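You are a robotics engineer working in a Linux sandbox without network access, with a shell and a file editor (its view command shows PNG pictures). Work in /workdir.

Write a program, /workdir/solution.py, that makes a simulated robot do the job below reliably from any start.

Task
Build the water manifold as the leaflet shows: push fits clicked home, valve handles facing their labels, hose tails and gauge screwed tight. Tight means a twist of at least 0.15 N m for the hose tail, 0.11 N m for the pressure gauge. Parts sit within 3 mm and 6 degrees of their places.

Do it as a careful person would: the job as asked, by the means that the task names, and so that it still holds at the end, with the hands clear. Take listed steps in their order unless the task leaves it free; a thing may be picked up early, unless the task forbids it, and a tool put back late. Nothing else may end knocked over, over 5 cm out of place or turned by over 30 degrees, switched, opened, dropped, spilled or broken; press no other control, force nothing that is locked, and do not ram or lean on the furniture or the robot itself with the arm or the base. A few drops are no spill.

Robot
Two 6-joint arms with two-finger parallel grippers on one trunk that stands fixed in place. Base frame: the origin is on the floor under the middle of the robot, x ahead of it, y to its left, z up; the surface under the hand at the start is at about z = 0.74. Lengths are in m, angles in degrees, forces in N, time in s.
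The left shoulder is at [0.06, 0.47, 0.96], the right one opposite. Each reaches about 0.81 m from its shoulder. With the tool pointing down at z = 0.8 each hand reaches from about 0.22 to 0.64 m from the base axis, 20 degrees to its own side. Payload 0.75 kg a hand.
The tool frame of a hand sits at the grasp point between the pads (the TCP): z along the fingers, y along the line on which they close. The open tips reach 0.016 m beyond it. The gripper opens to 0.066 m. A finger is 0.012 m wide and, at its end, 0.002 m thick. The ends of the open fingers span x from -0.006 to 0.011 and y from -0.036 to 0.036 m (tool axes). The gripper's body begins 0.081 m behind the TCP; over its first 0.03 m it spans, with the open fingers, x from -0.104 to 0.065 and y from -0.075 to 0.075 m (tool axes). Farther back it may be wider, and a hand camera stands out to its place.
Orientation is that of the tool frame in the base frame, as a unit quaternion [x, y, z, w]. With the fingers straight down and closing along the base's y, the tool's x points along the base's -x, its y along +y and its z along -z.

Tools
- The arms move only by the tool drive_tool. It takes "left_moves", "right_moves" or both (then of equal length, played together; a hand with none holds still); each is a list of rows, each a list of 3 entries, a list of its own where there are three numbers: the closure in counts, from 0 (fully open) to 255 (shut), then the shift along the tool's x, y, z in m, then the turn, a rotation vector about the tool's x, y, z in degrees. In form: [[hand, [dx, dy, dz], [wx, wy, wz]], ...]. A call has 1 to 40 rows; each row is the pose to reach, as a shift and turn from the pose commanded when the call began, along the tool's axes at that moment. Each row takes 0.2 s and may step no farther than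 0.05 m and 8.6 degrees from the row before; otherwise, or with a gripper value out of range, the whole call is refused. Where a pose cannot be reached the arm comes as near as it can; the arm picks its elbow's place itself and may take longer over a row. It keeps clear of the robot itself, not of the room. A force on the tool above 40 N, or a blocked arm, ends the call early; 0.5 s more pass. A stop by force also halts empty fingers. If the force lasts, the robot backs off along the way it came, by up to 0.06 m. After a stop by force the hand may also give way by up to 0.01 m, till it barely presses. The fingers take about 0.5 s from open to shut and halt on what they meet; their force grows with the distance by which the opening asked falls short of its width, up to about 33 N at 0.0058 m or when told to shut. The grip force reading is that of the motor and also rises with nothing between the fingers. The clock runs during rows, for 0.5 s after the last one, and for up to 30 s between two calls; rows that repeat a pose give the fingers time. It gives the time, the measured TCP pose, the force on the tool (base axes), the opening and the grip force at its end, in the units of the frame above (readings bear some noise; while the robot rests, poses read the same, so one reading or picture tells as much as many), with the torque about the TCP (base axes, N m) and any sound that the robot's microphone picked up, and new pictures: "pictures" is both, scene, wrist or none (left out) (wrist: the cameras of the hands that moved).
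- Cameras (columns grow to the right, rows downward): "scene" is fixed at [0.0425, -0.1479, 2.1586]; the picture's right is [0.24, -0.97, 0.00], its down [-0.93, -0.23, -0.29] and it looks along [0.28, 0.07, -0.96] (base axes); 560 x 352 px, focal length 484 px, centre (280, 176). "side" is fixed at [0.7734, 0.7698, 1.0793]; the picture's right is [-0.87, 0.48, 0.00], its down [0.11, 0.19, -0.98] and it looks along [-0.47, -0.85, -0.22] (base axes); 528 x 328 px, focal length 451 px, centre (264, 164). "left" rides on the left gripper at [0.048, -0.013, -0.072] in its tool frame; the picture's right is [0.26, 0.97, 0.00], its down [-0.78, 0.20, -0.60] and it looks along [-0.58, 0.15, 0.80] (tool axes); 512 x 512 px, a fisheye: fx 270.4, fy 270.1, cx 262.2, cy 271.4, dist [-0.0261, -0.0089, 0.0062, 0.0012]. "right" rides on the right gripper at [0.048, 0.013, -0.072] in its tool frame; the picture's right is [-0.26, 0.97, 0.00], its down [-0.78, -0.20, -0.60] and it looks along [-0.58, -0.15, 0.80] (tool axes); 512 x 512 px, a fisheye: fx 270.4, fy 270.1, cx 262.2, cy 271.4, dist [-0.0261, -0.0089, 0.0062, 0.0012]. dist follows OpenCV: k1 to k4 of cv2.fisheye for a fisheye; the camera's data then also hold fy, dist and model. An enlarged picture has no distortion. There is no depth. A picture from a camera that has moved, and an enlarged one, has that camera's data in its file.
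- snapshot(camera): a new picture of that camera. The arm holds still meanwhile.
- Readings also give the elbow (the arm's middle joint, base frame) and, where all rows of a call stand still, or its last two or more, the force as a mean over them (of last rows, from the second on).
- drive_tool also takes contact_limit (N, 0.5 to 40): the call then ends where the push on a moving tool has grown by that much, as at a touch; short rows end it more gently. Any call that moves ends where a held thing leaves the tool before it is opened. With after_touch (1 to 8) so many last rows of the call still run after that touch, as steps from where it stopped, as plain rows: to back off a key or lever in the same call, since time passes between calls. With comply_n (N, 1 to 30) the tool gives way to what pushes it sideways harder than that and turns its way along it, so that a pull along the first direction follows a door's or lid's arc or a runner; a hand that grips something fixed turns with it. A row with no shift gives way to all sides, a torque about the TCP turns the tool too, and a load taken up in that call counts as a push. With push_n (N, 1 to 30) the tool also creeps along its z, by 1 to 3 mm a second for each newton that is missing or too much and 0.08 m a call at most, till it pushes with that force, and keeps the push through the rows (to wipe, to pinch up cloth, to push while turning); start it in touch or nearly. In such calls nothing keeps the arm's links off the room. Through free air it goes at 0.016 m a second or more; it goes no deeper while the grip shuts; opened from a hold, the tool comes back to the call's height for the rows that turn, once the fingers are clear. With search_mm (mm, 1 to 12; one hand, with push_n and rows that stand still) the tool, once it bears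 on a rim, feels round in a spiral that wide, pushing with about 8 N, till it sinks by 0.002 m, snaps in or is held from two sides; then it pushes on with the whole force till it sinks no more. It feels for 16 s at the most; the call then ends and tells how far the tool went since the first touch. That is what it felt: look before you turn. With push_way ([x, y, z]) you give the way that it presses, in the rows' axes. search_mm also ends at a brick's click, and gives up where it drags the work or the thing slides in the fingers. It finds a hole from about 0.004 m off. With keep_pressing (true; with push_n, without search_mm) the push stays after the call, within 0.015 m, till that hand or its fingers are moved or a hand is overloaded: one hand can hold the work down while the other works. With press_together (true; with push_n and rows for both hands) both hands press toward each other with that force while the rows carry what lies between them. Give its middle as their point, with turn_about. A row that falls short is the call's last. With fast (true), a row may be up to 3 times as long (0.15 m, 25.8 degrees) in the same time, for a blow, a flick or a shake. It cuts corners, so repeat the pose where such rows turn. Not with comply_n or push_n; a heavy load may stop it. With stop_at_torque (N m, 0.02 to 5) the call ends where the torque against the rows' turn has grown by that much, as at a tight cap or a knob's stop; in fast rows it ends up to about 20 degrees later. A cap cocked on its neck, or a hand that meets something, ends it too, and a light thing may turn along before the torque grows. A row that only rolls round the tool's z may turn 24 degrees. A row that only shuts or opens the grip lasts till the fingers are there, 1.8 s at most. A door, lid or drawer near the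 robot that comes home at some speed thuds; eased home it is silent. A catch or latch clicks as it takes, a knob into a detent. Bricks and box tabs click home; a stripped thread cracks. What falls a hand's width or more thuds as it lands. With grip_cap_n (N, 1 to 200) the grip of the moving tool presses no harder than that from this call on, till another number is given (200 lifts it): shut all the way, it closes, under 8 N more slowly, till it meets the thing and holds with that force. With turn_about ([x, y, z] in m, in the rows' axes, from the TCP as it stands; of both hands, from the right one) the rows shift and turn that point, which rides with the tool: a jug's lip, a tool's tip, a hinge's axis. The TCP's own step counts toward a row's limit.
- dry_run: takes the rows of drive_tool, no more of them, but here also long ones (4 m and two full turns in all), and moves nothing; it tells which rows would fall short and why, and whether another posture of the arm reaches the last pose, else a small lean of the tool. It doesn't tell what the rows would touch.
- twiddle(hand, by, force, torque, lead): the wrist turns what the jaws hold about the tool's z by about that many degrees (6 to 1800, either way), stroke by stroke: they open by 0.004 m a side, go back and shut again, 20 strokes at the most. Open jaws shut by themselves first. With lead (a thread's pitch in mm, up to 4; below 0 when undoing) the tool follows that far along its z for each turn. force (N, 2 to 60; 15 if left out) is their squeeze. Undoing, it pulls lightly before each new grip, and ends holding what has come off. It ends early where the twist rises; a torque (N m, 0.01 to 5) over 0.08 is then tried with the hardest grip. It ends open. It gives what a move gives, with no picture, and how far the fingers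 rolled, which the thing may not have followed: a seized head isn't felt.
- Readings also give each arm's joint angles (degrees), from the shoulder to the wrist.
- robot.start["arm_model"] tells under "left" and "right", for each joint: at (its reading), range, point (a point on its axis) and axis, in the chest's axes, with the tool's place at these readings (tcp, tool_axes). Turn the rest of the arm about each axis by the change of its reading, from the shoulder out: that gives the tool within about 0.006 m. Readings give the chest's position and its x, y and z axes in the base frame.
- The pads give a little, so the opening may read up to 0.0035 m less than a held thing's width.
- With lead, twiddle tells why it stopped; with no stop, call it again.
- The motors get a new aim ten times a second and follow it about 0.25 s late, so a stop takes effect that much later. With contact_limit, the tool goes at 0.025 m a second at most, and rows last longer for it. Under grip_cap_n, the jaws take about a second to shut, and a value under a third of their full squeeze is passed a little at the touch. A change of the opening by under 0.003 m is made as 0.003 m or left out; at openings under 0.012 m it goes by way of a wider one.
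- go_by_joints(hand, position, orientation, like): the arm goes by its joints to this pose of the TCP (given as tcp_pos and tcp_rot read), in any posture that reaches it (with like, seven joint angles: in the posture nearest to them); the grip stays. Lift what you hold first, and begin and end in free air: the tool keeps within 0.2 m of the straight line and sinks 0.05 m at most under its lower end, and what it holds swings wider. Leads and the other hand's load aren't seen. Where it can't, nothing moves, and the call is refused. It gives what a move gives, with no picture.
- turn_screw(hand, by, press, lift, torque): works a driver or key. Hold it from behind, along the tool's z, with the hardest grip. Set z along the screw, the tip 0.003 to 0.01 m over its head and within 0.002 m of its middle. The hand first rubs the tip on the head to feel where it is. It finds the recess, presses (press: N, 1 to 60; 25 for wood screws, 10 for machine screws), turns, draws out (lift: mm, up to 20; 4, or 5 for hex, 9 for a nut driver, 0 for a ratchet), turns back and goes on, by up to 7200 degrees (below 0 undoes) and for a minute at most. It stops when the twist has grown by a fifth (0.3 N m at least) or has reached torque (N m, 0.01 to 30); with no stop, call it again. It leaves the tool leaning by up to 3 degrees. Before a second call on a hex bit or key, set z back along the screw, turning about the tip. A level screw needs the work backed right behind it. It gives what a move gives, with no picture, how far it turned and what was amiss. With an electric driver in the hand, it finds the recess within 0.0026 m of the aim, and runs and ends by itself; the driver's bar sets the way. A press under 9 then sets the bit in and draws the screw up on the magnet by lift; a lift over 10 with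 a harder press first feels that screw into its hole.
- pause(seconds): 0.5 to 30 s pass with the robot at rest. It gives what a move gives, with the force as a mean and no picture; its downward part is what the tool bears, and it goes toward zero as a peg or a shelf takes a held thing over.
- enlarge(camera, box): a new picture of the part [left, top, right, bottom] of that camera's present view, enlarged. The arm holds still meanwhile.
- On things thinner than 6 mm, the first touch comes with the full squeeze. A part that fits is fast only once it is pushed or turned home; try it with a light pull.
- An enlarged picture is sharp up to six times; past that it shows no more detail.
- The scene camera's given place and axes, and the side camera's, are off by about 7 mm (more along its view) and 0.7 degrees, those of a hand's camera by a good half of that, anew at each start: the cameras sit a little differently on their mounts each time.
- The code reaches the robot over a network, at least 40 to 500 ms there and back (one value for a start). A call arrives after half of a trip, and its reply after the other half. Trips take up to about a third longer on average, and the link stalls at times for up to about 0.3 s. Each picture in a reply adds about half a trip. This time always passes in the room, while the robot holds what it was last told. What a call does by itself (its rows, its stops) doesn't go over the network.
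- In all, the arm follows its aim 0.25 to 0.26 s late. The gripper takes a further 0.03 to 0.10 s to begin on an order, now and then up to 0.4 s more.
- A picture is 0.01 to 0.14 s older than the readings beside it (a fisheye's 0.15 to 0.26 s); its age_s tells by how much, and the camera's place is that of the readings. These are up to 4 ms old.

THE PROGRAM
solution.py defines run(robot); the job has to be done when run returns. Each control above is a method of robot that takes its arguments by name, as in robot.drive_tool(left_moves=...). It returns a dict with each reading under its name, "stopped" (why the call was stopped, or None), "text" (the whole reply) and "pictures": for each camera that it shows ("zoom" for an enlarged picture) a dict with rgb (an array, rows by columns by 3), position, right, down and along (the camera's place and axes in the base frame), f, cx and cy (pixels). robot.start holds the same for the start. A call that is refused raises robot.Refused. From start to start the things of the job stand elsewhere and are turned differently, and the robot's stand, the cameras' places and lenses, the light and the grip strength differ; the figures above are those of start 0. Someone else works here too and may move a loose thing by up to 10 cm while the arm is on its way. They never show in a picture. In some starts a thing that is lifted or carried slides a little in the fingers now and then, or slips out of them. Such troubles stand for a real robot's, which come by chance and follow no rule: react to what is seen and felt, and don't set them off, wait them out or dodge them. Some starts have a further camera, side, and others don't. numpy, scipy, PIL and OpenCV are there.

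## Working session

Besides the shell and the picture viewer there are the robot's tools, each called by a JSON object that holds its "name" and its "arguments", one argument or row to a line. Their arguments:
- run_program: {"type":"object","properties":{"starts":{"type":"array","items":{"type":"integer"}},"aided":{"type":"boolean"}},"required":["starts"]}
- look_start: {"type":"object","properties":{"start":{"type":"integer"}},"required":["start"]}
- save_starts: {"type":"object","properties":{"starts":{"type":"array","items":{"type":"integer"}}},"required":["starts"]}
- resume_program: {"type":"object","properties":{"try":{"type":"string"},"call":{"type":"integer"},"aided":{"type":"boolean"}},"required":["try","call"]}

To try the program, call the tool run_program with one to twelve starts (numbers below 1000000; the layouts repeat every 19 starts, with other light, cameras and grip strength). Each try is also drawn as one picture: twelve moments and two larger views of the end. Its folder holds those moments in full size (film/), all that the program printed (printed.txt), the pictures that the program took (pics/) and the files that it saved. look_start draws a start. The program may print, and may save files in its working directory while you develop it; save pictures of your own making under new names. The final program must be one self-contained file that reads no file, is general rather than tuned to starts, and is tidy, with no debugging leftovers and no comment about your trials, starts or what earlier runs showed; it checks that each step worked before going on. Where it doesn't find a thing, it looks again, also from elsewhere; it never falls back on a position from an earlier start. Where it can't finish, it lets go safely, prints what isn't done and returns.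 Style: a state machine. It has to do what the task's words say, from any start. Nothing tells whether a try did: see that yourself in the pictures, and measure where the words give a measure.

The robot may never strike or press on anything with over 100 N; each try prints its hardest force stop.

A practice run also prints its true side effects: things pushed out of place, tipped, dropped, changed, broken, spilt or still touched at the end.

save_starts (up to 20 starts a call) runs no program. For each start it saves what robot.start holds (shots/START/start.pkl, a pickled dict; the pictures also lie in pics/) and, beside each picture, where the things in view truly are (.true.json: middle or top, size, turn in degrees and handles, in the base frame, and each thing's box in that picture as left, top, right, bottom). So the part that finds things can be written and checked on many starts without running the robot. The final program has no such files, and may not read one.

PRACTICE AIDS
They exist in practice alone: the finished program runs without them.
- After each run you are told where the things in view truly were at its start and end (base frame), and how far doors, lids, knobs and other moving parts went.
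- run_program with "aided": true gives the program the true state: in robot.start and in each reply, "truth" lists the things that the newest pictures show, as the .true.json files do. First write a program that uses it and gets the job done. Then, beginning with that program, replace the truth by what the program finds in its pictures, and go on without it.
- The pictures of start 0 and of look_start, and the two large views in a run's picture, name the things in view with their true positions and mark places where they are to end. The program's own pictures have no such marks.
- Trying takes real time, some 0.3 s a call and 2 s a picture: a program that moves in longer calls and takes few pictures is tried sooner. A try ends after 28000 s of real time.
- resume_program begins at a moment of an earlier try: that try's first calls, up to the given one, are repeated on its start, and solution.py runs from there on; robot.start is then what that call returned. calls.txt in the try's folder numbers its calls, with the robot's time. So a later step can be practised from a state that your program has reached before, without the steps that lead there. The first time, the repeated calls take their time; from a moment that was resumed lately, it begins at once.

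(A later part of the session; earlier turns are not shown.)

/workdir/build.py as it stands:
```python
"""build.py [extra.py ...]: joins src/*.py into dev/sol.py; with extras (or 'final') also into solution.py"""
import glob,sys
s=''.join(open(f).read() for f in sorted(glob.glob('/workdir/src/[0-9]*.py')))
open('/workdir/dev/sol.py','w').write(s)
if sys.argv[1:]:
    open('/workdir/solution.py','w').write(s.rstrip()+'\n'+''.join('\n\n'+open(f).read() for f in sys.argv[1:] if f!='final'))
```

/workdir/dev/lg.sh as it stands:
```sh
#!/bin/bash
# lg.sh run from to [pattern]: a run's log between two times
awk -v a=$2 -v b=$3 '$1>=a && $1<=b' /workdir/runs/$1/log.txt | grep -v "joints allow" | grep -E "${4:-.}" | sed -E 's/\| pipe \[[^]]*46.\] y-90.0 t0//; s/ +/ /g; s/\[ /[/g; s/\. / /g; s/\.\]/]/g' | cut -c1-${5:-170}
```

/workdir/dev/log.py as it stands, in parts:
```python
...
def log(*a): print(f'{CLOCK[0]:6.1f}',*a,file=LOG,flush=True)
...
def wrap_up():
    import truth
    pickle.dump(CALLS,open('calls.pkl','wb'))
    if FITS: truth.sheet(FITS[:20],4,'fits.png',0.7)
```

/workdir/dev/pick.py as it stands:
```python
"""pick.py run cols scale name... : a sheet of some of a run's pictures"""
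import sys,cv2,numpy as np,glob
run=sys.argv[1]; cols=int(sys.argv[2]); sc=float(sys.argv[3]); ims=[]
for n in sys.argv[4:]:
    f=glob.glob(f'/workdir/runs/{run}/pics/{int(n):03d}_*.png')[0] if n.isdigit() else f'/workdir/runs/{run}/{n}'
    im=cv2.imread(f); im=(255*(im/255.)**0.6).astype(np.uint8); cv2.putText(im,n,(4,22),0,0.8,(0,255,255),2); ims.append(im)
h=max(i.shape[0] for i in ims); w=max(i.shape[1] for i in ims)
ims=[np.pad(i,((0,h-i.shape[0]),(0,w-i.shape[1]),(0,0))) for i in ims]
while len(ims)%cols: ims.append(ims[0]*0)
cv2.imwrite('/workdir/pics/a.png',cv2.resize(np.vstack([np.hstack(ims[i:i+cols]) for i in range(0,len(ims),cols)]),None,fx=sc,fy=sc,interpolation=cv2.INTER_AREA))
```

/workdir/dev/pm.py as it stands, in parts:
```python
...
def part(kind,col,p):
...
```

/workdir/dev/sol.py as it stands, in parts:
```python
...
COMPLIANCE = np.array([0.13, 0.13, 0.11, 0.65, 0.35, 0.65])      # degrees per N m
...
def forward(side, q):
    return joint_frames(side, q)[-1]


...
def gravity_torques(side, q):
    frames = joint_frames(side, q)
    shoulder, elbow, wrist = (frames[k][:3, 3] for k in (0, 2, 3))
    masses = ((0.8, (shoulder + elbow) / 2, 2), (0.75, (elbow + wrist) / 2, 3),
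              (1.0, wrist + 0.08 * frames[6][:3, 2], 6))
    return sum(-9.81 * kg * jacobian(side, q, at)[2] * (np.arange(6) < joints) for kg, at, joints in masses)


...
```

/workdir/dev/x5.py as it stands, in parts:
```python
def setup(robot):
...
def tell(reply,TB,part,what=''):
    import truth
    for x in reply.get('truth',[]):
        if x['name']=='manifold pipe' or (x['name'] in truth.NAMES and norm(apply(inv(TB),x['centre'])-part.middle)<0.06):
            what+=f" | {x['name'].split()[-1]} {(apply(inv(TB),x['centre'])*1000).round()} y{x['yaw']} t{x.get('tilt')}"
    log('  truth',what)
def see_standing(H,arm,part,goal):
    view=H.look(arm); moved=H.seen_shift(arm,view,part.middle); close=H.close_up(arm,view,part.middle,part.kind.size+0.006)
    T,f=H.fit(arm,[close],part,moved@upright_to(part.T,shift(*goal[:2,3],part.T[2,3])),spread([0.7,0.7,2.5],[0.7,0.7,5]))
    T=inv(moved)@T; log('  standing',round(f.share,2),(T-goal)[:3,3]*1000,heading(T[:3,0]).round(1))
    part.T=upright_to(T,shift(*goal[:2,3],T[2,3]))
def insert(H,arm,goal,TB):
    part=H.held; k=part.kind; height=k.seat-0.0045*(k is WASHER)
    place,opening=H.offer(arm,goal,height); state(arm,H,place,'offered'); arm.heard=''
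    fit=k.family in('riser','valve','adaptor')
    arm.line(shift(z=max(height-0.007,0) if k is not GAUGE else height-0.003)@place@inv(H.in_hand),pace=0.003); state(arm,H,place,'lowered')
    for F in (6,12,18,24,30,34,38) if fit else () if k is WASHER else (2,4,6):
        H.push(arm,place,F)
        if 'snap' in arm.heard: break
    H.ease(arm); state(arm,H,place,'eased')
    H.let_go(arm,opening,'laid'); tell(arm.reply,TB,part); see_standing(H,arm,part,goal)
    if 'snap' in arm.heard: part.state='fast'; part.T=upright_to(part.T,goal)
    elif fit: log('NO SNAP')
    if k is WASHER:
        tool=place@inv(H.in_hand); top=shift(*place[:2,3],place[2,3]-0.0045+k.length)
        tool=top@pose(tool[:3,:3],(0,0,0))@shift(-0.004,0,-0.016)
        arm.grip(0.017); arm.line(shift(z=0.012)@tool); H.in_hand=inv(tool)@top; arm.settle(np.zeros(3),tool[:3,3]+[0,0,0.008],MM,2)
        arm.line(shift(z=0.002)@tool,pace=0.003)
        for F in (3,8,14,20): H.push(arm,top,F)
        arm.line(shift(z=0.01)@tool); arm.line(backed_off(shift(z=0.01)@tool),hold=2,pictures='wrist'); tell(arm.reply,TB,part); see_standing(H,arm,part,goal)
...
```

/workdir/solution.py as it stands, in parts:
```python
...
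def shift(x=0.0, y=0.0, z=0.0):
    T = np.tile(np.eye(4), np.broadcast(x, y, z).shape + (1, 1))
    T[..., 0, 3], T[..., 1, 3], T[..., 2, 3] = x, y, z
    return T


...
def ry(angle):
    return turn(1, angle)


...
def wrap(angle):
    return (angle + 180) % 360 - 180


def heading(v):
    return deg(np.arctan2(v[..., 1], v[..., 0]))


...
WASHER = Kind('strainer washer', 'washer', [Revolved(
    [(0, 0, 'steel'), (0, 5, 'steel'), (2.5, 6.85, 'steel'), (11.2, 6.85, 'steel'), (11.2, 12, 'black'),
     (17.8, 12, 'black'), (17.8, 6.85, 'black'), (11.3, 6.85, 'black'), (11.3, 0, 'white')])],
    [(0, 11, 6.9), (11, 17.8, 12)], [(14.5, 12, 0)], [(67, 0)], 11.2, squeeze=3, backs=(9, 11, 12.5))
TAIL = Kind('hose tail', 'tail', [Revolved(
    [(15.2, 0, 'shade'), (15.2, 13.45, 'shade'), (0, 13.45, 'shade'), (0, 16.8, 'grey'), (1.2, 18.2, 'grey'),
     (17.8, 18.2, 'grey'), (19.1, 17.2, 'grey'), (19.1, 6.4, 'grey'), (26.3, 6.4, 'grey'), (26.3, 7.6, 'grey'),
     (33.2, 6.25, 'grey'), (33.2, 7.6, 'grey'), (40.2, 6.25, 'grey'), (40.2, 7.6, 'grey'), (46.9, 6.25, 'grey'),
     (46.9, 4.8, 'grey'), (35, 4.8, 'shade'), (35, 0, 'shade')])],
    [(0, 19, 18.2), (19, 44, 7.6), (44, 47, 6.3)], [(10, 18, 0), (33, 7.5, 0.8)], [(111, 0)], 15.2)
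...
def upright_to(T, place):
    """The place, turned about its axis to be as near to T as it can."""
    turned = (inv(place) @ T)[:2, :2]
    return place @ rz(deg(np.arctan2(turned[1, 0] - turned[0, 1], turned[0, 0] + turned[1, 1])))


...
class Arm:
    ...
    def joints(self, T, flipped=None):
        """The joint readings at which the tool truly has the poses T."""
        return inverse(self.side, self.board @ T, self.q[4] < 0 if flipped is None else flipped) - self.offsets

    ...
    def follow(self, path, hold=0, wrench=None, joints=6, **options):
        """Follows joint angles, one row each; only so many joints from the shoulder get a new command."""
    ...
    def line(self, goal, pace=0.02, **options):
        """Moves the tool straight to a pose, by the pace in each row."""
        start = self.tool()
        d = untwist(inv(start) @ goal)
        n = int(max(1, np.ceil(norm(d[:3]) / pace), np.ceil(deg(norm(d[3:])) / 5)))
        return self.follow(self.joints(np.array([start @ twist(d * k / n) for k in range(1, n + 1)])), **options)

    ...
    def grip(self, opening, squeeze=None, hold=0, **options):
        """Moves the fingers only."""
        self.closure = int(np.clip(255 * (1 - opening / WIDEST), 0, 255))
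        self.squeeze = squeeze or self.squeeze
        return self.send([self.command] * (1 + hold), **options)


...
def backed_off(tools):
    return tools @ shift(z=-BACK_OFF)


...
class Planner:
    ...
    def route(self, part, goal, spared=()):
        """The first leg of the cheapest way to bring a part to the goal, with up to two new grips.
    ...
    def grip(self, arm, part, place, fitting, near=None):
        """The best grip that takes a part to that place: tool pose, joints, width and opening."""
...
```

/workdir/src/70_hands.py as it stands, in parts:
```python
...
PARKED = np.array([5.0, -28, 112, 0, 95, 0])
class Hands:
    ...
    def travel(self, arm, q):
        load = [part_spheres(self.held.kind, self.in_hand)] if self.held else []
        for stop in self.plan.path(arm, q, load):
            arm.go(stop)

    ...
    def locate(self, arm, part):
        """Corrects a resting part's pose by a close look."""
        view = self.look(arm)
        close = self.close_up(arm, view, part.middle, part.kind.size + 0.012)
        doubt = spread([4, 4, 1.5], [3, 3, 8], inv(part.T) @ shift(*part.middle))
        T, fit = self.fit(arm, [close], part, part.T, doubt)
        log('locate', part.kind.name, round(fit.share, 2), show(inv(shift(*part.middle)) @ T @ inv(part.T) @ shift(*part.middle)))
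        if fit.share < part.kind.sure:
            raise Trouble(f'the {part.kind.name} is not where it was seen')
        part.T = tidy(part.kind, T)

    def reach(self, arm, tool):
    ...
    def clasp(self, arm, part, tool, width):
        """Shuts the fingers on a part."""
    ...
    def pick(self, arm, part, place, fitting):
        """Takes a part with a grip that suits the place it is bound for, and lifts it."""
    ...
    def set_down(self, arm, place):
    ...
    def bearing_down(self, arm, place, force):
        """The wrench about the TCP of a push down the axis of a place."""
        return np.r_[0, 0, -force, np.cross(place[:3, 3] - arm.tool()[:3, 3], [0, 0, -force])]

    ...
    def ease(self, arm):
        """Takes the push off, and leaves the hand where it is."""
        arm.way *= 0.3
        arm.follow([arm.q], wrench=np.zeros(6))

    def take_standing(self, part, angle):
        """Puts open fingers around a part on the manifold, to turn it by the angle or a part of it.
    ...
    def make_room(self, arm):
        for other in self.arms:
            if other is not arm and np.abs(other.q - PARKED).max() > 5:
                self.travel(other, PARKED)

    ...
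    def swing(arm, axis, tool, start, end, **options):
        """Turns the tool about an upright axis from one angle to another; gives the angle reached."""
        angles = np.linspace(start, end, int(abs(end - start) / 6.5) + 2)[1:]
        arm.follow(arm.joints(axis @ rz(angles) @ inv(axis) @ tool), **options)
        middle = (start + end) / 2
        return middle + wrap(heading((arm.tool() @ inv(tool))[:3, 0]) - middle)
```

```bash
cd /workdir && for d in runs/01[789]_start*; do echo "== $d"; grep -E "truth|snap|SNAP" $d/log.txt | head -5 | cut -c1-150; done; ls pics; ls runs/019_start9/pics | wc -l
```

```text
== runs/017_start2
== runs/018_start2
  79.2   truth  | pipe [12. 43. 99.] y71.0 t0 | pipe [-1.  1. 46.] y-90.0 t0
 115.2   truth  | pipe [ 12. -42. 108.] y153.0 t0 | pipe [-1.  1. 46.] y-90.0 t0
 144.1   TEXT heard: snap
 149.1   truth  | adaptor [  11. -127.   84.] y-15.0 t0 | pipe [-1.  0. 46.] y-90.0 t0
 184.8   truth  | pipe [11. 43. 98.] y71.0 t0 | valve [ 14.  35. 151.] y19.0 t0 | pipe [-1.  1. 46.] y-90.0 t0
== runs/018_start3
  98.2   truth  | pipe [12. 43. 99.] y44.0 t0 | pipe [ 0.  0. 46.] y-90.0 t0
 131.4   TEXT heard: snap
 136.1   truth  | pipe [ 12. -42. 107.] y175.0 t0 | pipe [ 0.  1. 46.] y-90.0 t0
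 178.5   truth  | adaptor [  11. -127.   84.] y-164.0 t1 | pipe [ 0.  0. 46.] y-90.0 t0
 244.4   truth  | valve [ 16. -31. 177.] y167.0 t8 | pipe [ 0.  0. 46.] y-90.0 t0
== runs/018_start4
  60.6   truth  | pipe [ 12. 127.  89.] y-118.0 t180 | pipe [ 0.  0. 46.] y-90.0 t0
  87.7   TEXT heard: snap
  92.3   truth  | pipe [12. 43. 98.] y164.0 t0 | pipe [ 0.  0. 46.] y-90.0 t0
 123.0   truth  | pipe [ 12. -42. 107.] y-174.0 t0 | pipe [ 0.  0. 46.] y-90.0 t0
 175.0   truth  | pipe [ 10. 127.  90.] y-120.0 t175 | valve [  5. 124. 145.] y143.0 t21 | pipe [ 0.  0. 46.] y-90.0 t0
== runs/018_start5
  99.8   truth  | pipe [11. 43. 99.] y-165.0 t0 | pipe [ 0.  1. 46.] y-90.0 t0
 145.2   truth  | pipe [ 12. -42. 108.] y-165.0 t0 | pipe [-1.  1. 46.] y-90.0 t0
 184.0   TEXT heard: snap
 190.4   truth  | adaptor [  11. -127.   84.] y-74.0 t0 | pipe [-1.  1. 46.] y-90.0 t0
 236.8   truth  | pipe [11. 43. 98.] y-165.0 t0 | valve [ 14.  35. 147.] y14.0 t0 | pipe [-1.  1. 46.] y-90.0 t0
== runs/018_start8
  56.0   TEXT heard: snap
  60.8   truth  | pipe [ 11. 128.  89.] y-134.0 t0 | pipe [ 0.  0. 46.] y-90.0 t0
 121.6   truth  | adaptor [  11. -127.   84.] y-104.0 t1 | pipe [-1.  0. 46.] y-90.0 t0
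 153.0   truth  | pipe [ 11. 127.  89.] y-134.0 t0 | valve [ 11. 135. 137.] y180.0 t0 | pipe [-1.  0. 46.] y-90.0 t0
 179.1   truth  | pipe [ 11. 127.  89.] y-134.0 t0 | valve [  3. 127. 130.] y-90.0 t0 | pipe [-1.  0. 46.] y-90.0 t0
== runs/019_start2
  56.5   TEXT heard: snap
  60.4   truth  | pipe [ 12. 128.  89.] y164.0 t0 | pipe [ 0.  0. 46.] y-90.0 t0
  91.0   TEXT heard: snap
  94.9   truth  | pipe [12. 42. 98.] y138.0 t0 | pipe [ 0.  0. 46.] y-90.0 t0
 125.5   TEXT heard: snap
== runs/019_start3
  73.7   TEXT heard: snap
  78.2   truth  | pipe [ 11. 128.  89.] y-168.0 t0 | pipe [ 0.  0. 46.] y-90.0 t0
 112.8   TEXT heard: snap
 117.2   truth  | pipe [11. 43. 98.] y138.0 t0 | pipe [ 0.  0. 46.] y-90.0 t0
 150.1   TEXT heard: snap
== runs/019_start5
  83.3   TEXT heard: snap
  88.0   truth  | pipe [12. 43. 98.] y-164.0 t0 | pipe [ 0.  1. 46.] y-90.0 t0
 123.3   TEXT heard: snap
 128.0   truth  | pipe [ 12. -42. 107.] y-165.0 t0 | pipe [ 0.  1. 46.] y-90.0 t0
 164.6   TEXT heard: snap
== runs/019_start6
  66.5   TEXT heard: snap
  70.9   truth  | pipe [ 12. 127.  89.] y89.0 t0 | pipe [ 0.  0. 46.] y-90.0 t0
 111.3   TEXT heard: snap
 115.7   truth  | pipe [12. 43. 98.] y-180.0 t0 | pipe [ 0.  0. 46.] y-90.0 t0
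 148.9   TEXT heard: snap
== runs/019_start9
  58.8   truth  | pipe [ 12. 127.  89.] y-150.0 t180 | pipe [ 0.  0. 46.] y-90.0 t0
  58.8 NO SNAP
  85.8   TEXT heard: snap
  89.5   truth  | pipe [12. 43. 98.] y-112.0 t0 | pipe [ 0.  0. 46.] y-90.0 t0
 114.9   TEXT heard: snap
a.png
b.png
m0.png
m12.png
m18.png
m6.png
214
```

```bash
cd /workdir && head -30 runs/019_start9/calls.txt | cut -c1-140; ls runs/019_start9/pics | head -40 | tr '\n' ' '
```

```text
1 1.6 s go_by_joints
2 3.3 s go_by_joints
3 3.3 s snapshot
4 3.6 s enlarge
5 3.7 s enlarge
6 3.8 s enlarge
7 3.9 s enlarge
8 4.0 s enlarge
9 4.1 s enlarge
10 7.1 s go_by_joints
11 8.1 s drive_tool
12 10.2 s go_by_joints
13 11.2 s drive_tool
14 14.2 s go_by_joints
15 15.2 s drive_tool
16 17.1 s go_by_joints
17 18.9 s go_by_joints
18 19.9 s drive_tool
19 21.9 s go_by_joints
20 22.8 s drive_tool
21 25.5 s go_by_joints
22 26.5 s drive_tool
23 28.5 s go_by_joints
24 31.6 s go_by_joints
25 32.8 s drive_tool
26 33.0 s enlarge
27 34.3 s drive_tool
28 35.5 s drive_tool
29 36.6 s drive_tool
30 38.4 s drive_tool
000_left.json 000_left.png 000_right.json 000_right.png 000_scene.json 000_scene.png 000_side.json 000_side.png 003_scene.json 003_scene.png 004_zoom.json 004_zoom.png 005_zoom.json 005_zoom.png 006_zoom.json 006_zoom.png 007_zoom.json 007_zoom.png 008_zoom.json 008_zoom.png 009_zoom.json 009_zoom.png 011_left.json 011_left.png 014_left.json 014_left.png 016_left.json 016_left.png 020_right.json 020_right.png 022_right.json 022_right.png 025_right.json 025_right.png 029_left.json 029_left.png 030_zoom.json 030_zoom.png 035_left.json 035_left.png 
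```

```bash
cd /workdir && ls runs/019_start9/pics | grep png | sed -n 18,32p | tr '\n' ' '; python dev/pick.py 019_start9 3 0.9 29 30 35 36 40 41
```

```text
029_left.png 030_zoom.png 035_left.png 036_zoom.png 040_left.png 041_zoom.png 042_zoom.png 059_left.png 060_zoom.png 061_zoom.png 065_left.png 066_zoom.png 070_left.png 072_zoom.png 077_left.png 
```

View /workdir/pics/a.png

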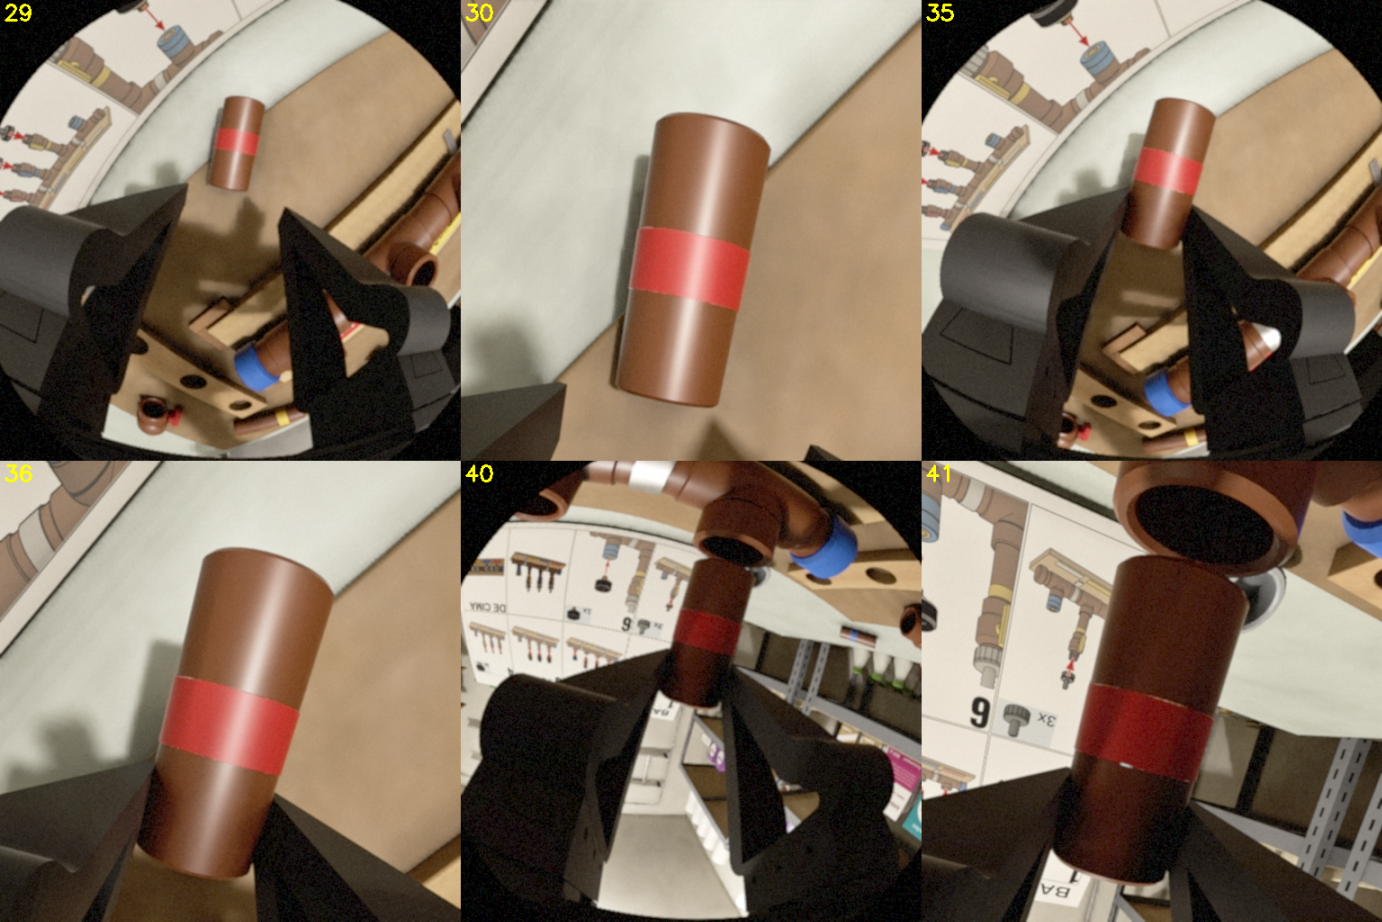

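```bash
cd /workdir && for s in 2 5 6 9; do echo "== $s"; grep -E "STOP|pop|LIMIT" runs/019_start$s/log.txt | cut -c1-90 | head -24; done; dev/lg.sh 019_start2 205 233 . 130
```

```text
== 2
 213.1 STOP stopped in row 3 (left hand): the torque grew by the amount asked; the command
 213.1    LIMIT 0.15 True 7 0.03 0.19
 217.4    LIMIT 0.2 False 28 0.16 -0.18
 221.8    LIMIT 0.25 False 30 0.05 -0.09
 226.3    LIMIT 0.3 False 30 0.03 -0.05
 229.0   TEXT heard: pop
 230.7    LIMIT 0.4 False 30 0.02 -0.03
 318.5    LIMIT 0.15 False -28 -0.13 0.21
 323.4    LIMIT 0.2 False -29 -0.22 0.23
 328.4    LIMIT 0.25 False -29 -0.09 0.23
 333.4    LIMIT 0.3 False -29 -0.08 0.21
 338.4    LIMIT 0.4 False -29 -0.16 0.23
 615.4 STOP stopped in row 8 (left hand): the torque grew by the amount asked; the command
 693.7 STOP stopped in row 4 (left hand): the torque grew by the amount asked; the command
 702.2   TEXT heard: pop, thud, thud
== 5
 237.6 STOP stopped in row 3 (left hand): the torque grew by the amount asked; the command
 237.6    LIMIT 0.15 True 6 0.07 0.15
 242.3    LIMIT 0.2 False 29 0.1 -0.1
 247.5    LIMIT 0.25 False 29 0.07 -0.07
 252.5    LIMIT 0.3 False 29 0.06 -0.07
 257.7    LIMIT 0.4 False 29 0.06 -0.1
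 371.0    LIMIT 0.15 False -29 0.06 0.18
 376.6    LIMIT 0.2 False -29 0.06 0.19
 382.3    LIMIT 0.25 False -29 0.04 0.24
 387.2    LIMIT 0.3 False -29 0.11 0.22
 392.2    LIMIT 0.4 False -29 0.11 0.23
== 6
 259.9    LIMIT 0.15 False -28 -0.09 0.11
 264.9    LIMIT 0.2 False -28 0.07 0.14
 270.4    LIMIT 0.25 False -29 -0.04 0.12
 275.9    LIMIT 0.3 False -29 -0.07 0.09
 280.9    LIMIT 0.4 False -29 -0.08 0.13
 349.1 STOP stopped in row 3 (left hand): the torque grew by the amount asked; the command
 349.1    LIMIT 0.15 True -4 -0.04 -0.16
 353.7    LIMIT 0.2 False -29 -0.15 0.13
 359.1    LIMIT 0.25 False -29 -0.12 0.13
 363.9    LIMIT 0.3 False -30 -0.05 0.04
 368.6   TEXT heard: pop
 368.6    LIMIT 0.4 False -30 -0.06 0.01
 491.4    LIMIT 0.15 False -29 0.09 0.22
 496.8    LIMIT 0.2 False -28 0.06 0.21
 502.2    LIMIT 0.25 False -29 0.01 0.26
 507.6    LIMIT 0.3 False -29 0.04 0.2
 512.7    LIMIT 0.4 False -29 -0.01 0.24
 839.7 STOP stopped in row 9 (left hand): the torque grew by the amount asked; the command
 853.0 STOP stopped in row 5 (left hand): the torque grew by the amount asked; the command
1035.4 STOP stopped in row 4 (left hand): the torque grew by the amount asked; the command
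1048.2 STOP stopped in row 4 (left hand): the torque grew by the amount asked; the command
== 9
 202.5    LIMIT 0.15 False 30 -0.0 -0.02
 206.5    LIMIT 0.2 False 30 -0.01 -0.02
 210.5    LIMIT 0.25 False 30 0.02 -0.03
 214.4    LIMIT 0.3 False 30 0.04 -0.04
 218.4    LIMIT 0.4 False 30 -0.03 0.01
 301.5 STOP stopped in row 3 (left hand): the torque grew by the amount asked; the command
 301.5    LIMIT 0.15 True -2 -0.05 -0.17
 305.6    LIMIT 0.2 False -29 0.0 0.13
 310.6    LIMIT 0.25 False -29 -0.05 0.15
 314.9    LIMIT 0.3 False -29 -0.17 0.1
 318.8    LIMIT 0.4 False -29 0.0 0.09
 205.2 reach miss [-0.2 0.3 1 ] [0 -0.25 0.43 -0.02 0.11 0.06]
 205.2 stroke left lean 0.0 w 0.039 a -104.52566368226388 [42 49 48 0 83 143]
 207.0 gripped [-0.5 0.5 -0.5] [-0.3 0.3 -0 ] F [4 -3.7 -1 ] T [-0.12 -0.23 0.05]
 211.1 turned -105 -103 [-0.8 1.3 -0.5] [0.2 0.2 1.2] F [-3.5 3.5 0.9] T [0 0.08 0.17]
 213.1 STOP stopped in row 3 (left hand): the torque grew by the amount asked; the commanded pose is now the measured one
 213.1 LIMIT 0.15 True 7 0.03 0.19
 217.4 LIMIT 0.2 False 28 0.16 -0.18
 221.8 LIMIT 0.25 False 30 0.05 -0.09
 226.3 LIMIT 0.3 False 30 0.03 -0.05
 229.0 TEXT heard: pop
 230.7 LIMIT 0.4 False 30 0.02 -0.03
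```

```bash
cd /workdir && cat > dev/t22.py <<'E'
from truth import *
import sys
C=pickle.load(open(f'/workdir/runs/{sys.argv[1]}/calls.pkl','rb')); a,b=map(float,sys.argv[2:4])
calls=[l.split() for l in open(f'/workdir/runs/{sys.argv[1]}/calls.txt')]
name={round(float(c[1]),1):c[3] for c in calls if c[3]!='enlarge'}
for i,c in enumerate(C[:-1]):
    if a<=c[0]<=b:
        nxt=[d for d in C[i+1:] if d[1]==c[1]]
        if not nxt: continue
        cmd=nxt[0][2]; g=-COMPLIANCE*gravity_torques(c[1],c[3])
        print(round(c[0],1),name.get(round(c[0],1),'?')[:5],c[1][0],'q',c[3].round(0),'cmd-q',(cmd-c[3]).round(2),'g',g.round(2)[1:3],'F',c[4].round(0),'dz',round((forward(c[1],cmd)-forward(c[1],c[3]))[2,3]*1000,1))
E
cd dev; python t22.py 019_start6 825 885
```

```text
827.9 drive l q [ 30.  47.  47.  38.  73. -82.] cmd-q [-0.   -0.34 -1.06  0.27  0.39  0.12] g [-1.26 -0.46] F [-7.  4.  1.] dz 10.3
829.1 drive l q [ 30.  47.  47.  38.  74. -82.] cmd-q [ 0.02 -0.65 -0.48  0.27 -0.05  0.22] g [-1.26 -0.46] F [-3.  1.  1.] dz 10.3
833.9 drive l q [ 53.  49.  45. -41.  76.  74.] cmd-q [ 0.02 -0.62 -0.62 -0.25  0.02  0.35] g [-1.27 -0.46] F [-4.  7. -1.] dz 10.8
835.5 drive l q [ 53.  49.  45. -41.  76.  74.] cmd-q [ 0.03 -0.67 -0.48 -0.19 -0.12  0.23] g [-1.27 -0.46] F [-4.  6.  0.] dz 10.5
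839.7 drive l q [ 43.  29.  78. -13.  32.  13.] cmd-q [0. 0. 0. 0. 0. 0.] g [-1.11 -0.48] F [-0.  1. -2.] dz 0.0
843.1 drive l q [ 30.  46.  48.  38.  73. -81.] cmd-q [-0.11  0.82 -1.24  0.34  1.02 -0.12] g [-1.25 -0.47] F [-7.  5. -1.] dz -1.1
847.9 drive l q [ 52.  41.  57. -40.  63.  68.] cmd-q [-0.05  0.01  0.45 -0.03 -0.49  0.07] g [-1.22 -0.47] F [-4.  6. -0.] dz -2.5
849.4 drive l q [ 53.  48.  42. -41.  77.  74.] cmd-q [ 0.11 -0.65  1.87 -0.32 -1.    0.71] g [-1.27 -0.46] F [-3.  6. -1.] dz -3.1
851.0 drive l q [ 53.  48.  42. -41.  77.  74.] cmd-q [ 0.1  -0.67  1.89 -0.13 -1.1   0.31] g [-1.27 -0.46] F [-4.  5.  0.] dz -3.4
853.0 drive l q [ 51.  37.  63. -38.  57.  64.] cmd-q [0. 0. 0. 0. 0. 0.] g [-1.19 -0.47] F [-3.  5. -1.] dz 0.0
857.4 drive l q [ 30.  46.  47.  37.  73. -81.] cmd-q [-0.23  0.59 -0.29  0.85  0.75 -0.71] g [-1.26 -0.47] F [-8.  4. -1.] dz -3.2
862.2 drive l q [ 53.  48.  44. -41.  76.  75.] cmd-q [-0.   -0.01  0.24  0.41 -0.27 -0.34] g [-1.27 -0.46] F [-5.  7. -1.] dz -2.1
863.4 drive l q [ 53.  48.  44. -42.  76.  75.] cmd-q [-0.02 -0.11  0.47  0.52 -0.44 -0.48] g [-1.27 -0.46] F [-3.  5. -0.] dz -2.6
865.6 drive l q [ 57.  44.  41. -42.  82.  74.] cmd-q [-0.06 -1.82  0.44  0.26 -0.33 -0.38] g [-1.23 -0.46] F [ 1. -1. -3.] dz 15.7
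869.8 go_by l q [ 42. -12. 100.   0.  60.   0.] cmd-q [-0.27 -1.14  0.02  0.27 -0.15 -0.27] g [-0.57 -0.49] F [ 3. -3.  2.] dz 8.1
872.2 go_by l q [  42.   13.  129.  -54.   33. -108.] cmd-q [ 0.03 -0.31  0.25 -0.01 -0.34 -0.56] g [-0.7  -0.29] F [-0. -1.  1.] dz 0.8
873.4 drive l q [  42.   13.  129.  -54.   33. -108.] cmd-q [ 0.   -0.31  0.18  0.09 -0.32 -0.58] g [-0.7  -0.29] F [ 1. -1.  2.] dz 1.0
875.5 drive l q [  42.   14.  129.  -54.   33. -109.] cmd-q [-0.01 -0.34  0.14  0.02 -0.35 -0.34] g [-0.7  -0.29] F [ 0. -0.  1.] dz 1.4
876.9 drive l q [  46.    5.  130.  -45.   41. -115.] cmd-q [ 0.08 -1.63 -0.6   0.26  0.49 -0.47] g [-0.63 -0.34] F [ 1.  0. -2.] dz 12.4
879.4 go_by l q [  5. -28. 112.   0.  95.   0.] cmd-q [-0.06 -0.69 -0.84  0.1   0.    0.2 ] g [-0.28 -0.44] F [ 1. -0. -2.] dz 7.0
882.3 go_by l q [  1.   5. 141.  53.  34.  90.] cmd-q [-0.17 -0.1   0.25  0.57 -0.4  -0.12] g [-0.55 -0.26] F [ 1. -0.  2.] dz -0.2
883.6 drive l q [  1.   5. 141.  53.  34.  89.] cmd-q [-0.09 -0.25  0.2   0.55 -0.4  -0.06] g [-0.55 -0.26] F [ 1. -0.  2.] dz 0.8
```

```bash
cd /workdir && for d in runs/01[89]_start*; do echo "== $d $(grep -E "(locate|held) red riser" $d/log.txt | awk '{printf "%s %s; ", $2,$5}') $(grep -m1 -E 'truth' $d/log.txt | cut -c17-60)"; done; for d in runs/019_start*; do grep -E "(locate|held) (blue|yellow) riser" $d/log.txt | awk '{printf "%s %s; ", $2,$5}'; echo; done
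```

```text
== runs/018_start2 locate 0.8; held 0.87;  | pipe [12. 43. 99.] y71.0 t0 | pipe [-1.  1
== runs/018_start3 locate 0.9; held 0.74;  | pipe [12. 43. 99.] y44.0 t0 | pipe [ 0.  0
== runs/018_start4 locate 0.75; held 0.69; held 0.82; locate 0.87;  | pipe [ 12. 127.  89.] y-118.0 t180 | pipe 
== runs/018_start5 locate 0.89; held 0.82;  | pipe [11. 43. 99.] y-165.0 t0 | pipe [ 0. 
== runs/018_start8 locate 0.84; held 0.73; held 0.76; locate 0.9;  | pipe [ 11. 128.  89.] y-134.0 t0 | pipe [ 
== runs/019_start2 locate 0.82; held 0.91; held 0.92;  | pipe [ 12. 128.  89.] y164.0 t0 | pipe [ 0
== runs/019_start3 locate 0.82; held 0.78; held 0.77;  | pipe [ 11. 128.  89.] y-168.0 t0 | pipe [ 
== runs/019_start5 locate 0.22;  | pipe [12. 43. 98.] y-164.0 t0 | pipe [ 0. 
== runs/019_start6 locate 0.94; held 0.94; held 0.89;  | pipe [ 12. 127.  89.] y89.0 t0 | pipe [ 0.
== runs/019_start9 locate 0.71; held 0.77; held 0.77;  | pipe [ 12. 127.  89.] y-150.0 t180 | pipe 
locate 0.85; held 0.84; held 0.93; locate 0.82; held 0.82; held 0.89; 
locate 0.8; held 0.76; held 0.96; locate 0.78; held 0.74; held 0.96; 
locate 0.91; held 0.9; held 0.9; locate 0.9; held 0.82; held 0.89; 
locate 0.98; locate 0.92; held 0.77; held 0.69; locate 0.88; held 0.93; held 0.99; 
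locate 0.92; held 0.88; held 0.88; locate 0.78; held 0.71; held 0.82; 
```

View /workdir/runs/019_start5/fits.png

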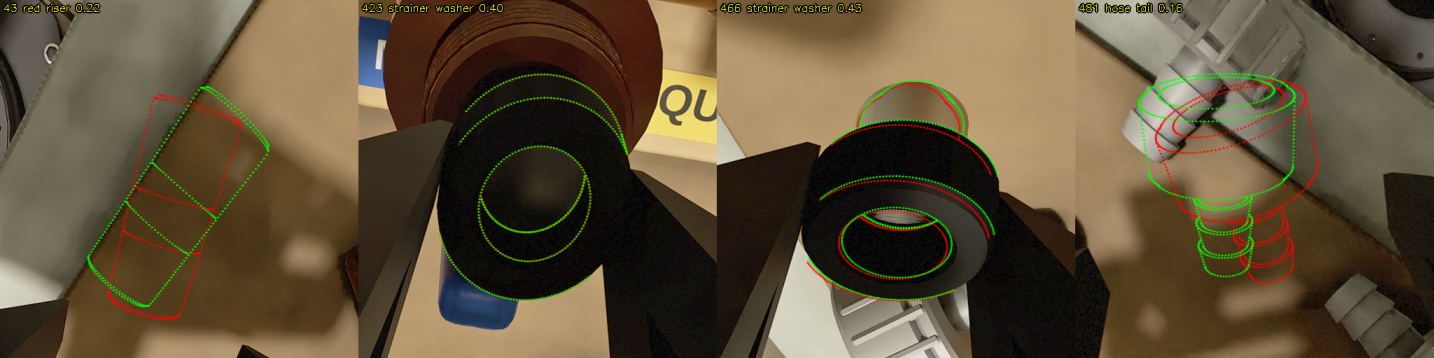

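```bash
cd /workdir && python - <<'E'
import re
s=open('src/70_hands.py').read()
s=s.replace("""        T, fit = self.fit(arm, [close], part, part.T, doubt)
        log('locate'""","""        T, fit = self.fit(arm, [close], part, part.T, doubt)
        if part.kind.family == 'riser':
            other = self.fit(arm, [close], part, T @ shift(z=part.kind.length) @ ry(180), doubt, refine)
            log('   flip', round(fit.share, 2), round(other[1].share, 2))
            T, fit = max((T, fit), other, key=lambda option: option[1].share)
        log('locate'""")
open('src/70_hands.py','w').write(s)
x=open('dev/x5.py').read()
head=x[:x.index('    if k is WASHER:\n        tool=place@inv')]
open('dev/x6.py','w').write(head+'''
def stroke(H,part,TB,goal,ang,F,lim=None,tag='',steps=None):
    arm,T,tool,width,opening,a=H.take_standing(part,ang); T0=part.T; part.T=T
    H.clasp(arm,part,tool,width); part.T=T0
    if F>5:
        for f in (F/2,F): arm.follow([arm.joints(shift(z=-0.001)@tool)],hold=1,wrench=H.bearing_down(arm,T,f))
        tool=shift(z=-0.001)@tool
    t0=arm.torque[2]; f0=arm.force[2]; got=0
    if steps:
        for g in np.arange(steps,abs(a)+1,steps)*np.sign(a):
            got=H.swing(arm,T,tool,g-steps*np.sign(a),g,wrench=H.bearing_down(arm,T,F),hold=2,pictures='wrist')
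            tell(arm.reply,TB,part,f'step {g:.0f} got {got:.1f} tz {arm.torque[2]:.2f} Fz {arm.force[2]:.0f} q6 {(arm.command-arm.q)[5]:.2f}')
    else: got=H.swing(arm,T,tool,0,a,wrench=H.bearing_down(arm,T,F),**({'stop_at_torque':lim} if lim else {}))
    stopped=bool(arm.reply['stopped']); msg=f'{tag} F{F} lim {lim} stop {stopped} got {got:.0f}/{a:.0f} tz {t0:.2f} {arm.torque[2]:.2f} Fz {f0:.0f} {arm.force[2]:.0f} q6 {(arm.command-arm.q)[5]:.2f}'
    if not stopped: H.ease(arm)
    H.held=None; arm.grip(opening,200,hold=1); arm.line(backed_off(arm.tool()),pace=0.014,hold=2,pictures='wrist'); tell(arm.reply,TB,part,msg)
    return stopped,got
def run(robot):
    import traceback,truth
    arms,plan,H,G,TB=setup(robot); done={}
    try:
      for n,key in enumerate([(0,0),(0,1),(0,2),(0,3)]):
        k,goal=G[key]; c=[p for p in plan.parts if p.kind is k and p.state=='loose']
        p=min(c,key=lambda p:plan.route(p,goal)[0])
        for leg in range(3):
            cost,arm,place=plan.route(p,goal); log('==',k.name,round(cost,1),arm and arm.side,place is goal)
            H.make_room(arm); H.pick(arm,p,place,place is goal)
            if place is goal: insert(H,arm,goal,TB); break
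            H.set_down(arm,place)
        if k is WASHER: p.blocks=lambda:[]
        if k.family=='valve':
            def turn(*a,**o):
                r=stroke(H,p,TB,goal,*a,**o); see_standing(H,H.last,p,goal); p.T=upright_to(p.T,goal); return r[0]
            H.last=arms[0]
            for _ in range(3):
                ang=-wrap(heading(p.T[:3,0]))
                if abs(ang)>15: turn(ang,2)
            for F in (2,22):
                for lim in (0.12,0.15,0.18,0.21,0.25,0.3,0.36):
                    if not turn(-np.sign(heading(p.T[:3,0]))*30,F,lim,'valve'): break
            turn(-np.sign(heading(p.T[:3,0]))*30,2,steps=3)
            turn(-wrap(heading(p.T[:3,0])),2)
        if k is TAIL:
            total=0
            while total<1040:
                s,got=stroke(H,p,TB,goal,-min(1050-total,720),3,tag=f'total {total:.0f}'); total-=got; p.T=shift(z=got/360*0.0019)@p.T
            stroke(H,p,TB,goal,-105,3,steps=5)
            stroke(H,p,TB,goal,-30,22,steps=5)
            stroke(H,p,TB,goal,60,3,steps=5)
      for a in arms: H.travel(a,PARKED)
    except Exception: log(traceback.format_exc())
    wrap_up()
''')
E
python build.py dev/log.py dev/x6.py && python -c "import ast;ast.parse(open('solution.py').read())"
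```

```text
(no output)
```

{"name": "run_program", "arguments": {
  "starts": [2,21,9],
  "aided": true
}}

```text
start 2: the program ran to its end; ended at 253 s after 203 calls; force stops 0; side effects: manifold valve0 is still touched; picture: runs/020_start2/film.png
truly, at the start (base frame, m): strainer washer middle [0.593, -0.269, 0.761], turned 94.0 degrees; strainer washer middle [0.418, -0.4, 0.761], turned 114.0 degrees; strainer washer middle [0.354, -0.437, 0.761], turned 116.0 degrees; short riser pipe middle [0.564, 0.342, 0.764], turned 43.0 degrees; red valve middle [0.48, 0.325, 0.768], turned 5.0 degrees; hose tail middle [0.291, -0.122, 0.767], turned 136.0 degrees; medium riser pipe middle [0.477, 0.177, 0.788], turned 72.0 degrees; blue valve middle [0.357, 0.311, 0.768], turned 154.0 degrees; hose tail middle [0.383, -0.172, 0.767], turned -39.0 degrees; long riser pipe middle [0.361, -0.038, 0.765], turned 177.0 degrees; yellow valve middle [0.315, 0.223, 0.768], turned 5.0 degrees; hose tail middle [0.357, -0.223, 0.767], turned 119.0 degrees; gauge adaptor middle [0.392, -0.326, 0.774], turned -15.0 degrees; pressure gauge middle [0.649, -0.301, 0.758], turned -126.0 degrees; manifold pipe middle [0.465, -0.04, 0.786], turned -90.0 degrees; manifold work board middle [0.445, -0.04, 0.752], turned -90.0 degrees
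truly, at the end (base frame, m): strainer washer middle [0.596, -0.273, 0.761], turned 94.0 degrees; strainer washer middle [0.421, -0.403, 0.761], turned 114.0 degrees; strainer washer middle [0.356, -0.44, 0.761], turned 116.0 degrees; short riser pipe middle [0.483, 0.083, 0.83], turned 164.0 degrees; red valve middle [0.477, 0.088, 0.871], turned -126.0 degrees; hose tail middle [0.293, -0.124, 0.767], turned 135.0 degrees; medium riser pipe middle [0.481, 0.174, 0.788], turned 72.0 degrees; blue valve middle [0.362, 0.308, 0.768], turned 154.0 degrees; hose tail middle [0.384, -0.175, 0.767], turned -39.0 degrees; long riser pipe middle [0.363, -0.041, 0.765], turned 177.0 degrees; yellow valve middle [0.319, 0.219, 0.768], turned 5.0 degrees; hose tail middle [0.359, -0.226, 0.767], turned 125.0 degrees; gauge adaptor middle [0.395, -0.329, 0.774], turned -15.0 degrees; pressure gauge middle [0.649, -0.301, 0.758], turned -126.0 degrees; manifold pipe middle [0.47, -0.044, 0.787], turned -90.0 degrees; manifold work board middle [0.449, -0.044, 0.752], turned -90.0 degrees

start 21: the program ran to its end; ended at 91 s after 64 calls; force stops 0; side effects: none; picture: runs/020_start21/film.png
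truly, at the start (base frame, m): strainer washer middle [0.593, -0.269, 0.761], turned 94.0 degrees; strainer washer middle [0.418, -0.4, 0.761], turned 114.0 degrees; strainer washer middle [0.354, -0.437, 0.761], turned 116.0 degrees; short riser pipe middle [0.564, 0.342, 0.764], turned 43.0 degrees; red valve middle [0.48, 0.325, 0.768], turned 5.0 degrees; hose tail middle [0.291, -0.122, 0.767], turned 136.0 degrees; medium riser pipe middle [0.477, 0.177, 0.788], turned 72.0 degrees; blue valve middle [0.357, 0.311, 0.768], turned 154.0 degrees; hose tail middle [0.383, -0.172, 0.767], turned -39.0 degrees; long riser pipe middle [0.361, -0.038, 0.765], turned 177.0 degrees; yellow valve middle [0.315, 0.223, 0.768], turned 5.0 degrees; hose tail middle [0.357, -0.223, 0.767], turned 119.0 degrees; gauge adaptor middle [0.392, -0.326, 0.774], turned -15.0 degrees; pressure gauge middle [0.649, -0.301, 0.758], turned -126.0 degrees; manifold pipe middle [0.465, -0.04, 0.786], turned -90.0 degrees; manifold work board middle [0.445, -0.04, 0.752], turned -90.0 degrees
truly, at the end (base frame, m): strainer washer middle [0.593, -0.269, 0.761], turned 94.0 degrees; strainer washer middle [0.418, -0.4, 0.761], turned 114.0 degrees; strainer washer middle [0.354, -0.437, 0.761], turned 116.0 degrees; short riser pipe middle [0.477, 0.088, 0.829], turned 164.0 degrees; red valve middle [0.118, -0.021, 0.176], turned 47.0 degrees; hose tail middle [0.291, -0.122, 0.767], turned 136.0 degrees; medium riser pipe middle [0.477, 0.177, 0.788], turned 72.0 degrees; blue valve middle [0.357, 0.311, 0.768], turned 154.0 degrees; hose tail middle [0.383, -0.172, 0.767], turned -39.0 degrees; long riser pipe middle [0.361, -0.038, 0.765], turned 177.0 degrees; yellow valve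 middle [0.315, 0.223, 0.768], turned 5.0 degrees; hose tail middle [0.357, -0.223, 0.767], turned 119.0 degrees; gauge adaptor middle [0.392, -0.326, 0.774], turned -15.0 degrees; pressure gauge middle [0.649, -0.301, 0.758], turned -126.0 degrees; manifold pipe middle [0.465, -0.04, 0.786], turned -90.0 degrees; manifold work board middle [0.445, -0.04, 0.752], turned -90.0 degrees

start 9: the program ran to its end; ended at 35 s after 26 calls; force stops 0; side effects: none; picture: runs/020_start9/film.png
truly, at the start (base frame, m): strainer washer middle [0.317, -0.213, 0.761], turned 164.0 degrees; strainer washer middle [0.285, -0.122, 0.761], turned 131.0 degrees; strainer washer middle [0.338, -0.258, 0.761], turned -104.0 degrees; short riser pipe middle [0.606, 0.141, 0.764], turned 34.0 degrees; red valve middle [0.457, 0.401, 0.768], turned -149.0 degrees; hose tail middle [0.611, 0.263, 0.761], turned 5.0 degrees; medium riser pipe middle [0.638, 0.533, 0.753], turned -119.0 degrees; blue valve middle [0.308, 0.229, 0.768], turned 3.0 degrees; hose tail middle [0.352, -0.127, 0.767], turned -100.0 degrees; long riser pipe middle [0.35, 0.313, 0.765], turned 158.0 degrees; yellow valve middle [0.311, 0.157, 0.768], turned 108.0 degrees; hose tail middle [0.314, -0.025, 0.767], turned 2.0 degrees; gauge adaptor middle [0.374, -0.368, 0.757], turned -90.0 degrees; pressure gauge middle [0.471, -0.416, 0.758], turned -146.0 degrees; manifold pipe middle [0.465, 0.06, 0.786], turned -90.0 degrees; manifold work board middle [0.445, 0.06, 0.752], turned -90.0 degrees
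truly, at the end (base frame, m): strainer washer middle [0.317, -0.213, 0.761], turned 164.0 degrees; strainer washer middle [0.285, -0.122, 0.761], turned 131.0 degrees; strainer washer middle [0.338, -0.258, 0.761], turned -104.0 degrees; short riser pipe middle [0.606, 0.141, 0.764], turned 34.0 degrees; red valve middle [0.457, 0.401, 0.768], turned -149.0 degrees; hose tail middle [0.611, 0.263, 0.761], turned 5.0 degrees; medium riser pipe middle [0.638, 0.533, 0.753], turned -119.0 degrees; blue valve middle [0.308, 0.229, 0.768], turned 3.0 degrees; hose tail middle [0.352, -0.127, 0.767], turned -100.0 degrees; long riser pipe middle [0.35, 0.313, 0.765], turned 158.0 degrees; yellow valve middle [0.311, 0.157, 0.768], turned 108.0 degrees; hose tail middle [0.314, -0.025, 0.767], turned 2.0 degrees; gauge adaptor middle [0.374, -0.368, 0.757], turned -90.0 degrees; pressure gauge middle [0.471, -0.416, 0.758], turned -146.0 degrees; manifold pipe middle [0.465, 0.06, 0.786], turned -90.0 degrees; water manifold leaflet middle [0.768, 0.082, 0.873], turned -84.0 degrees
```

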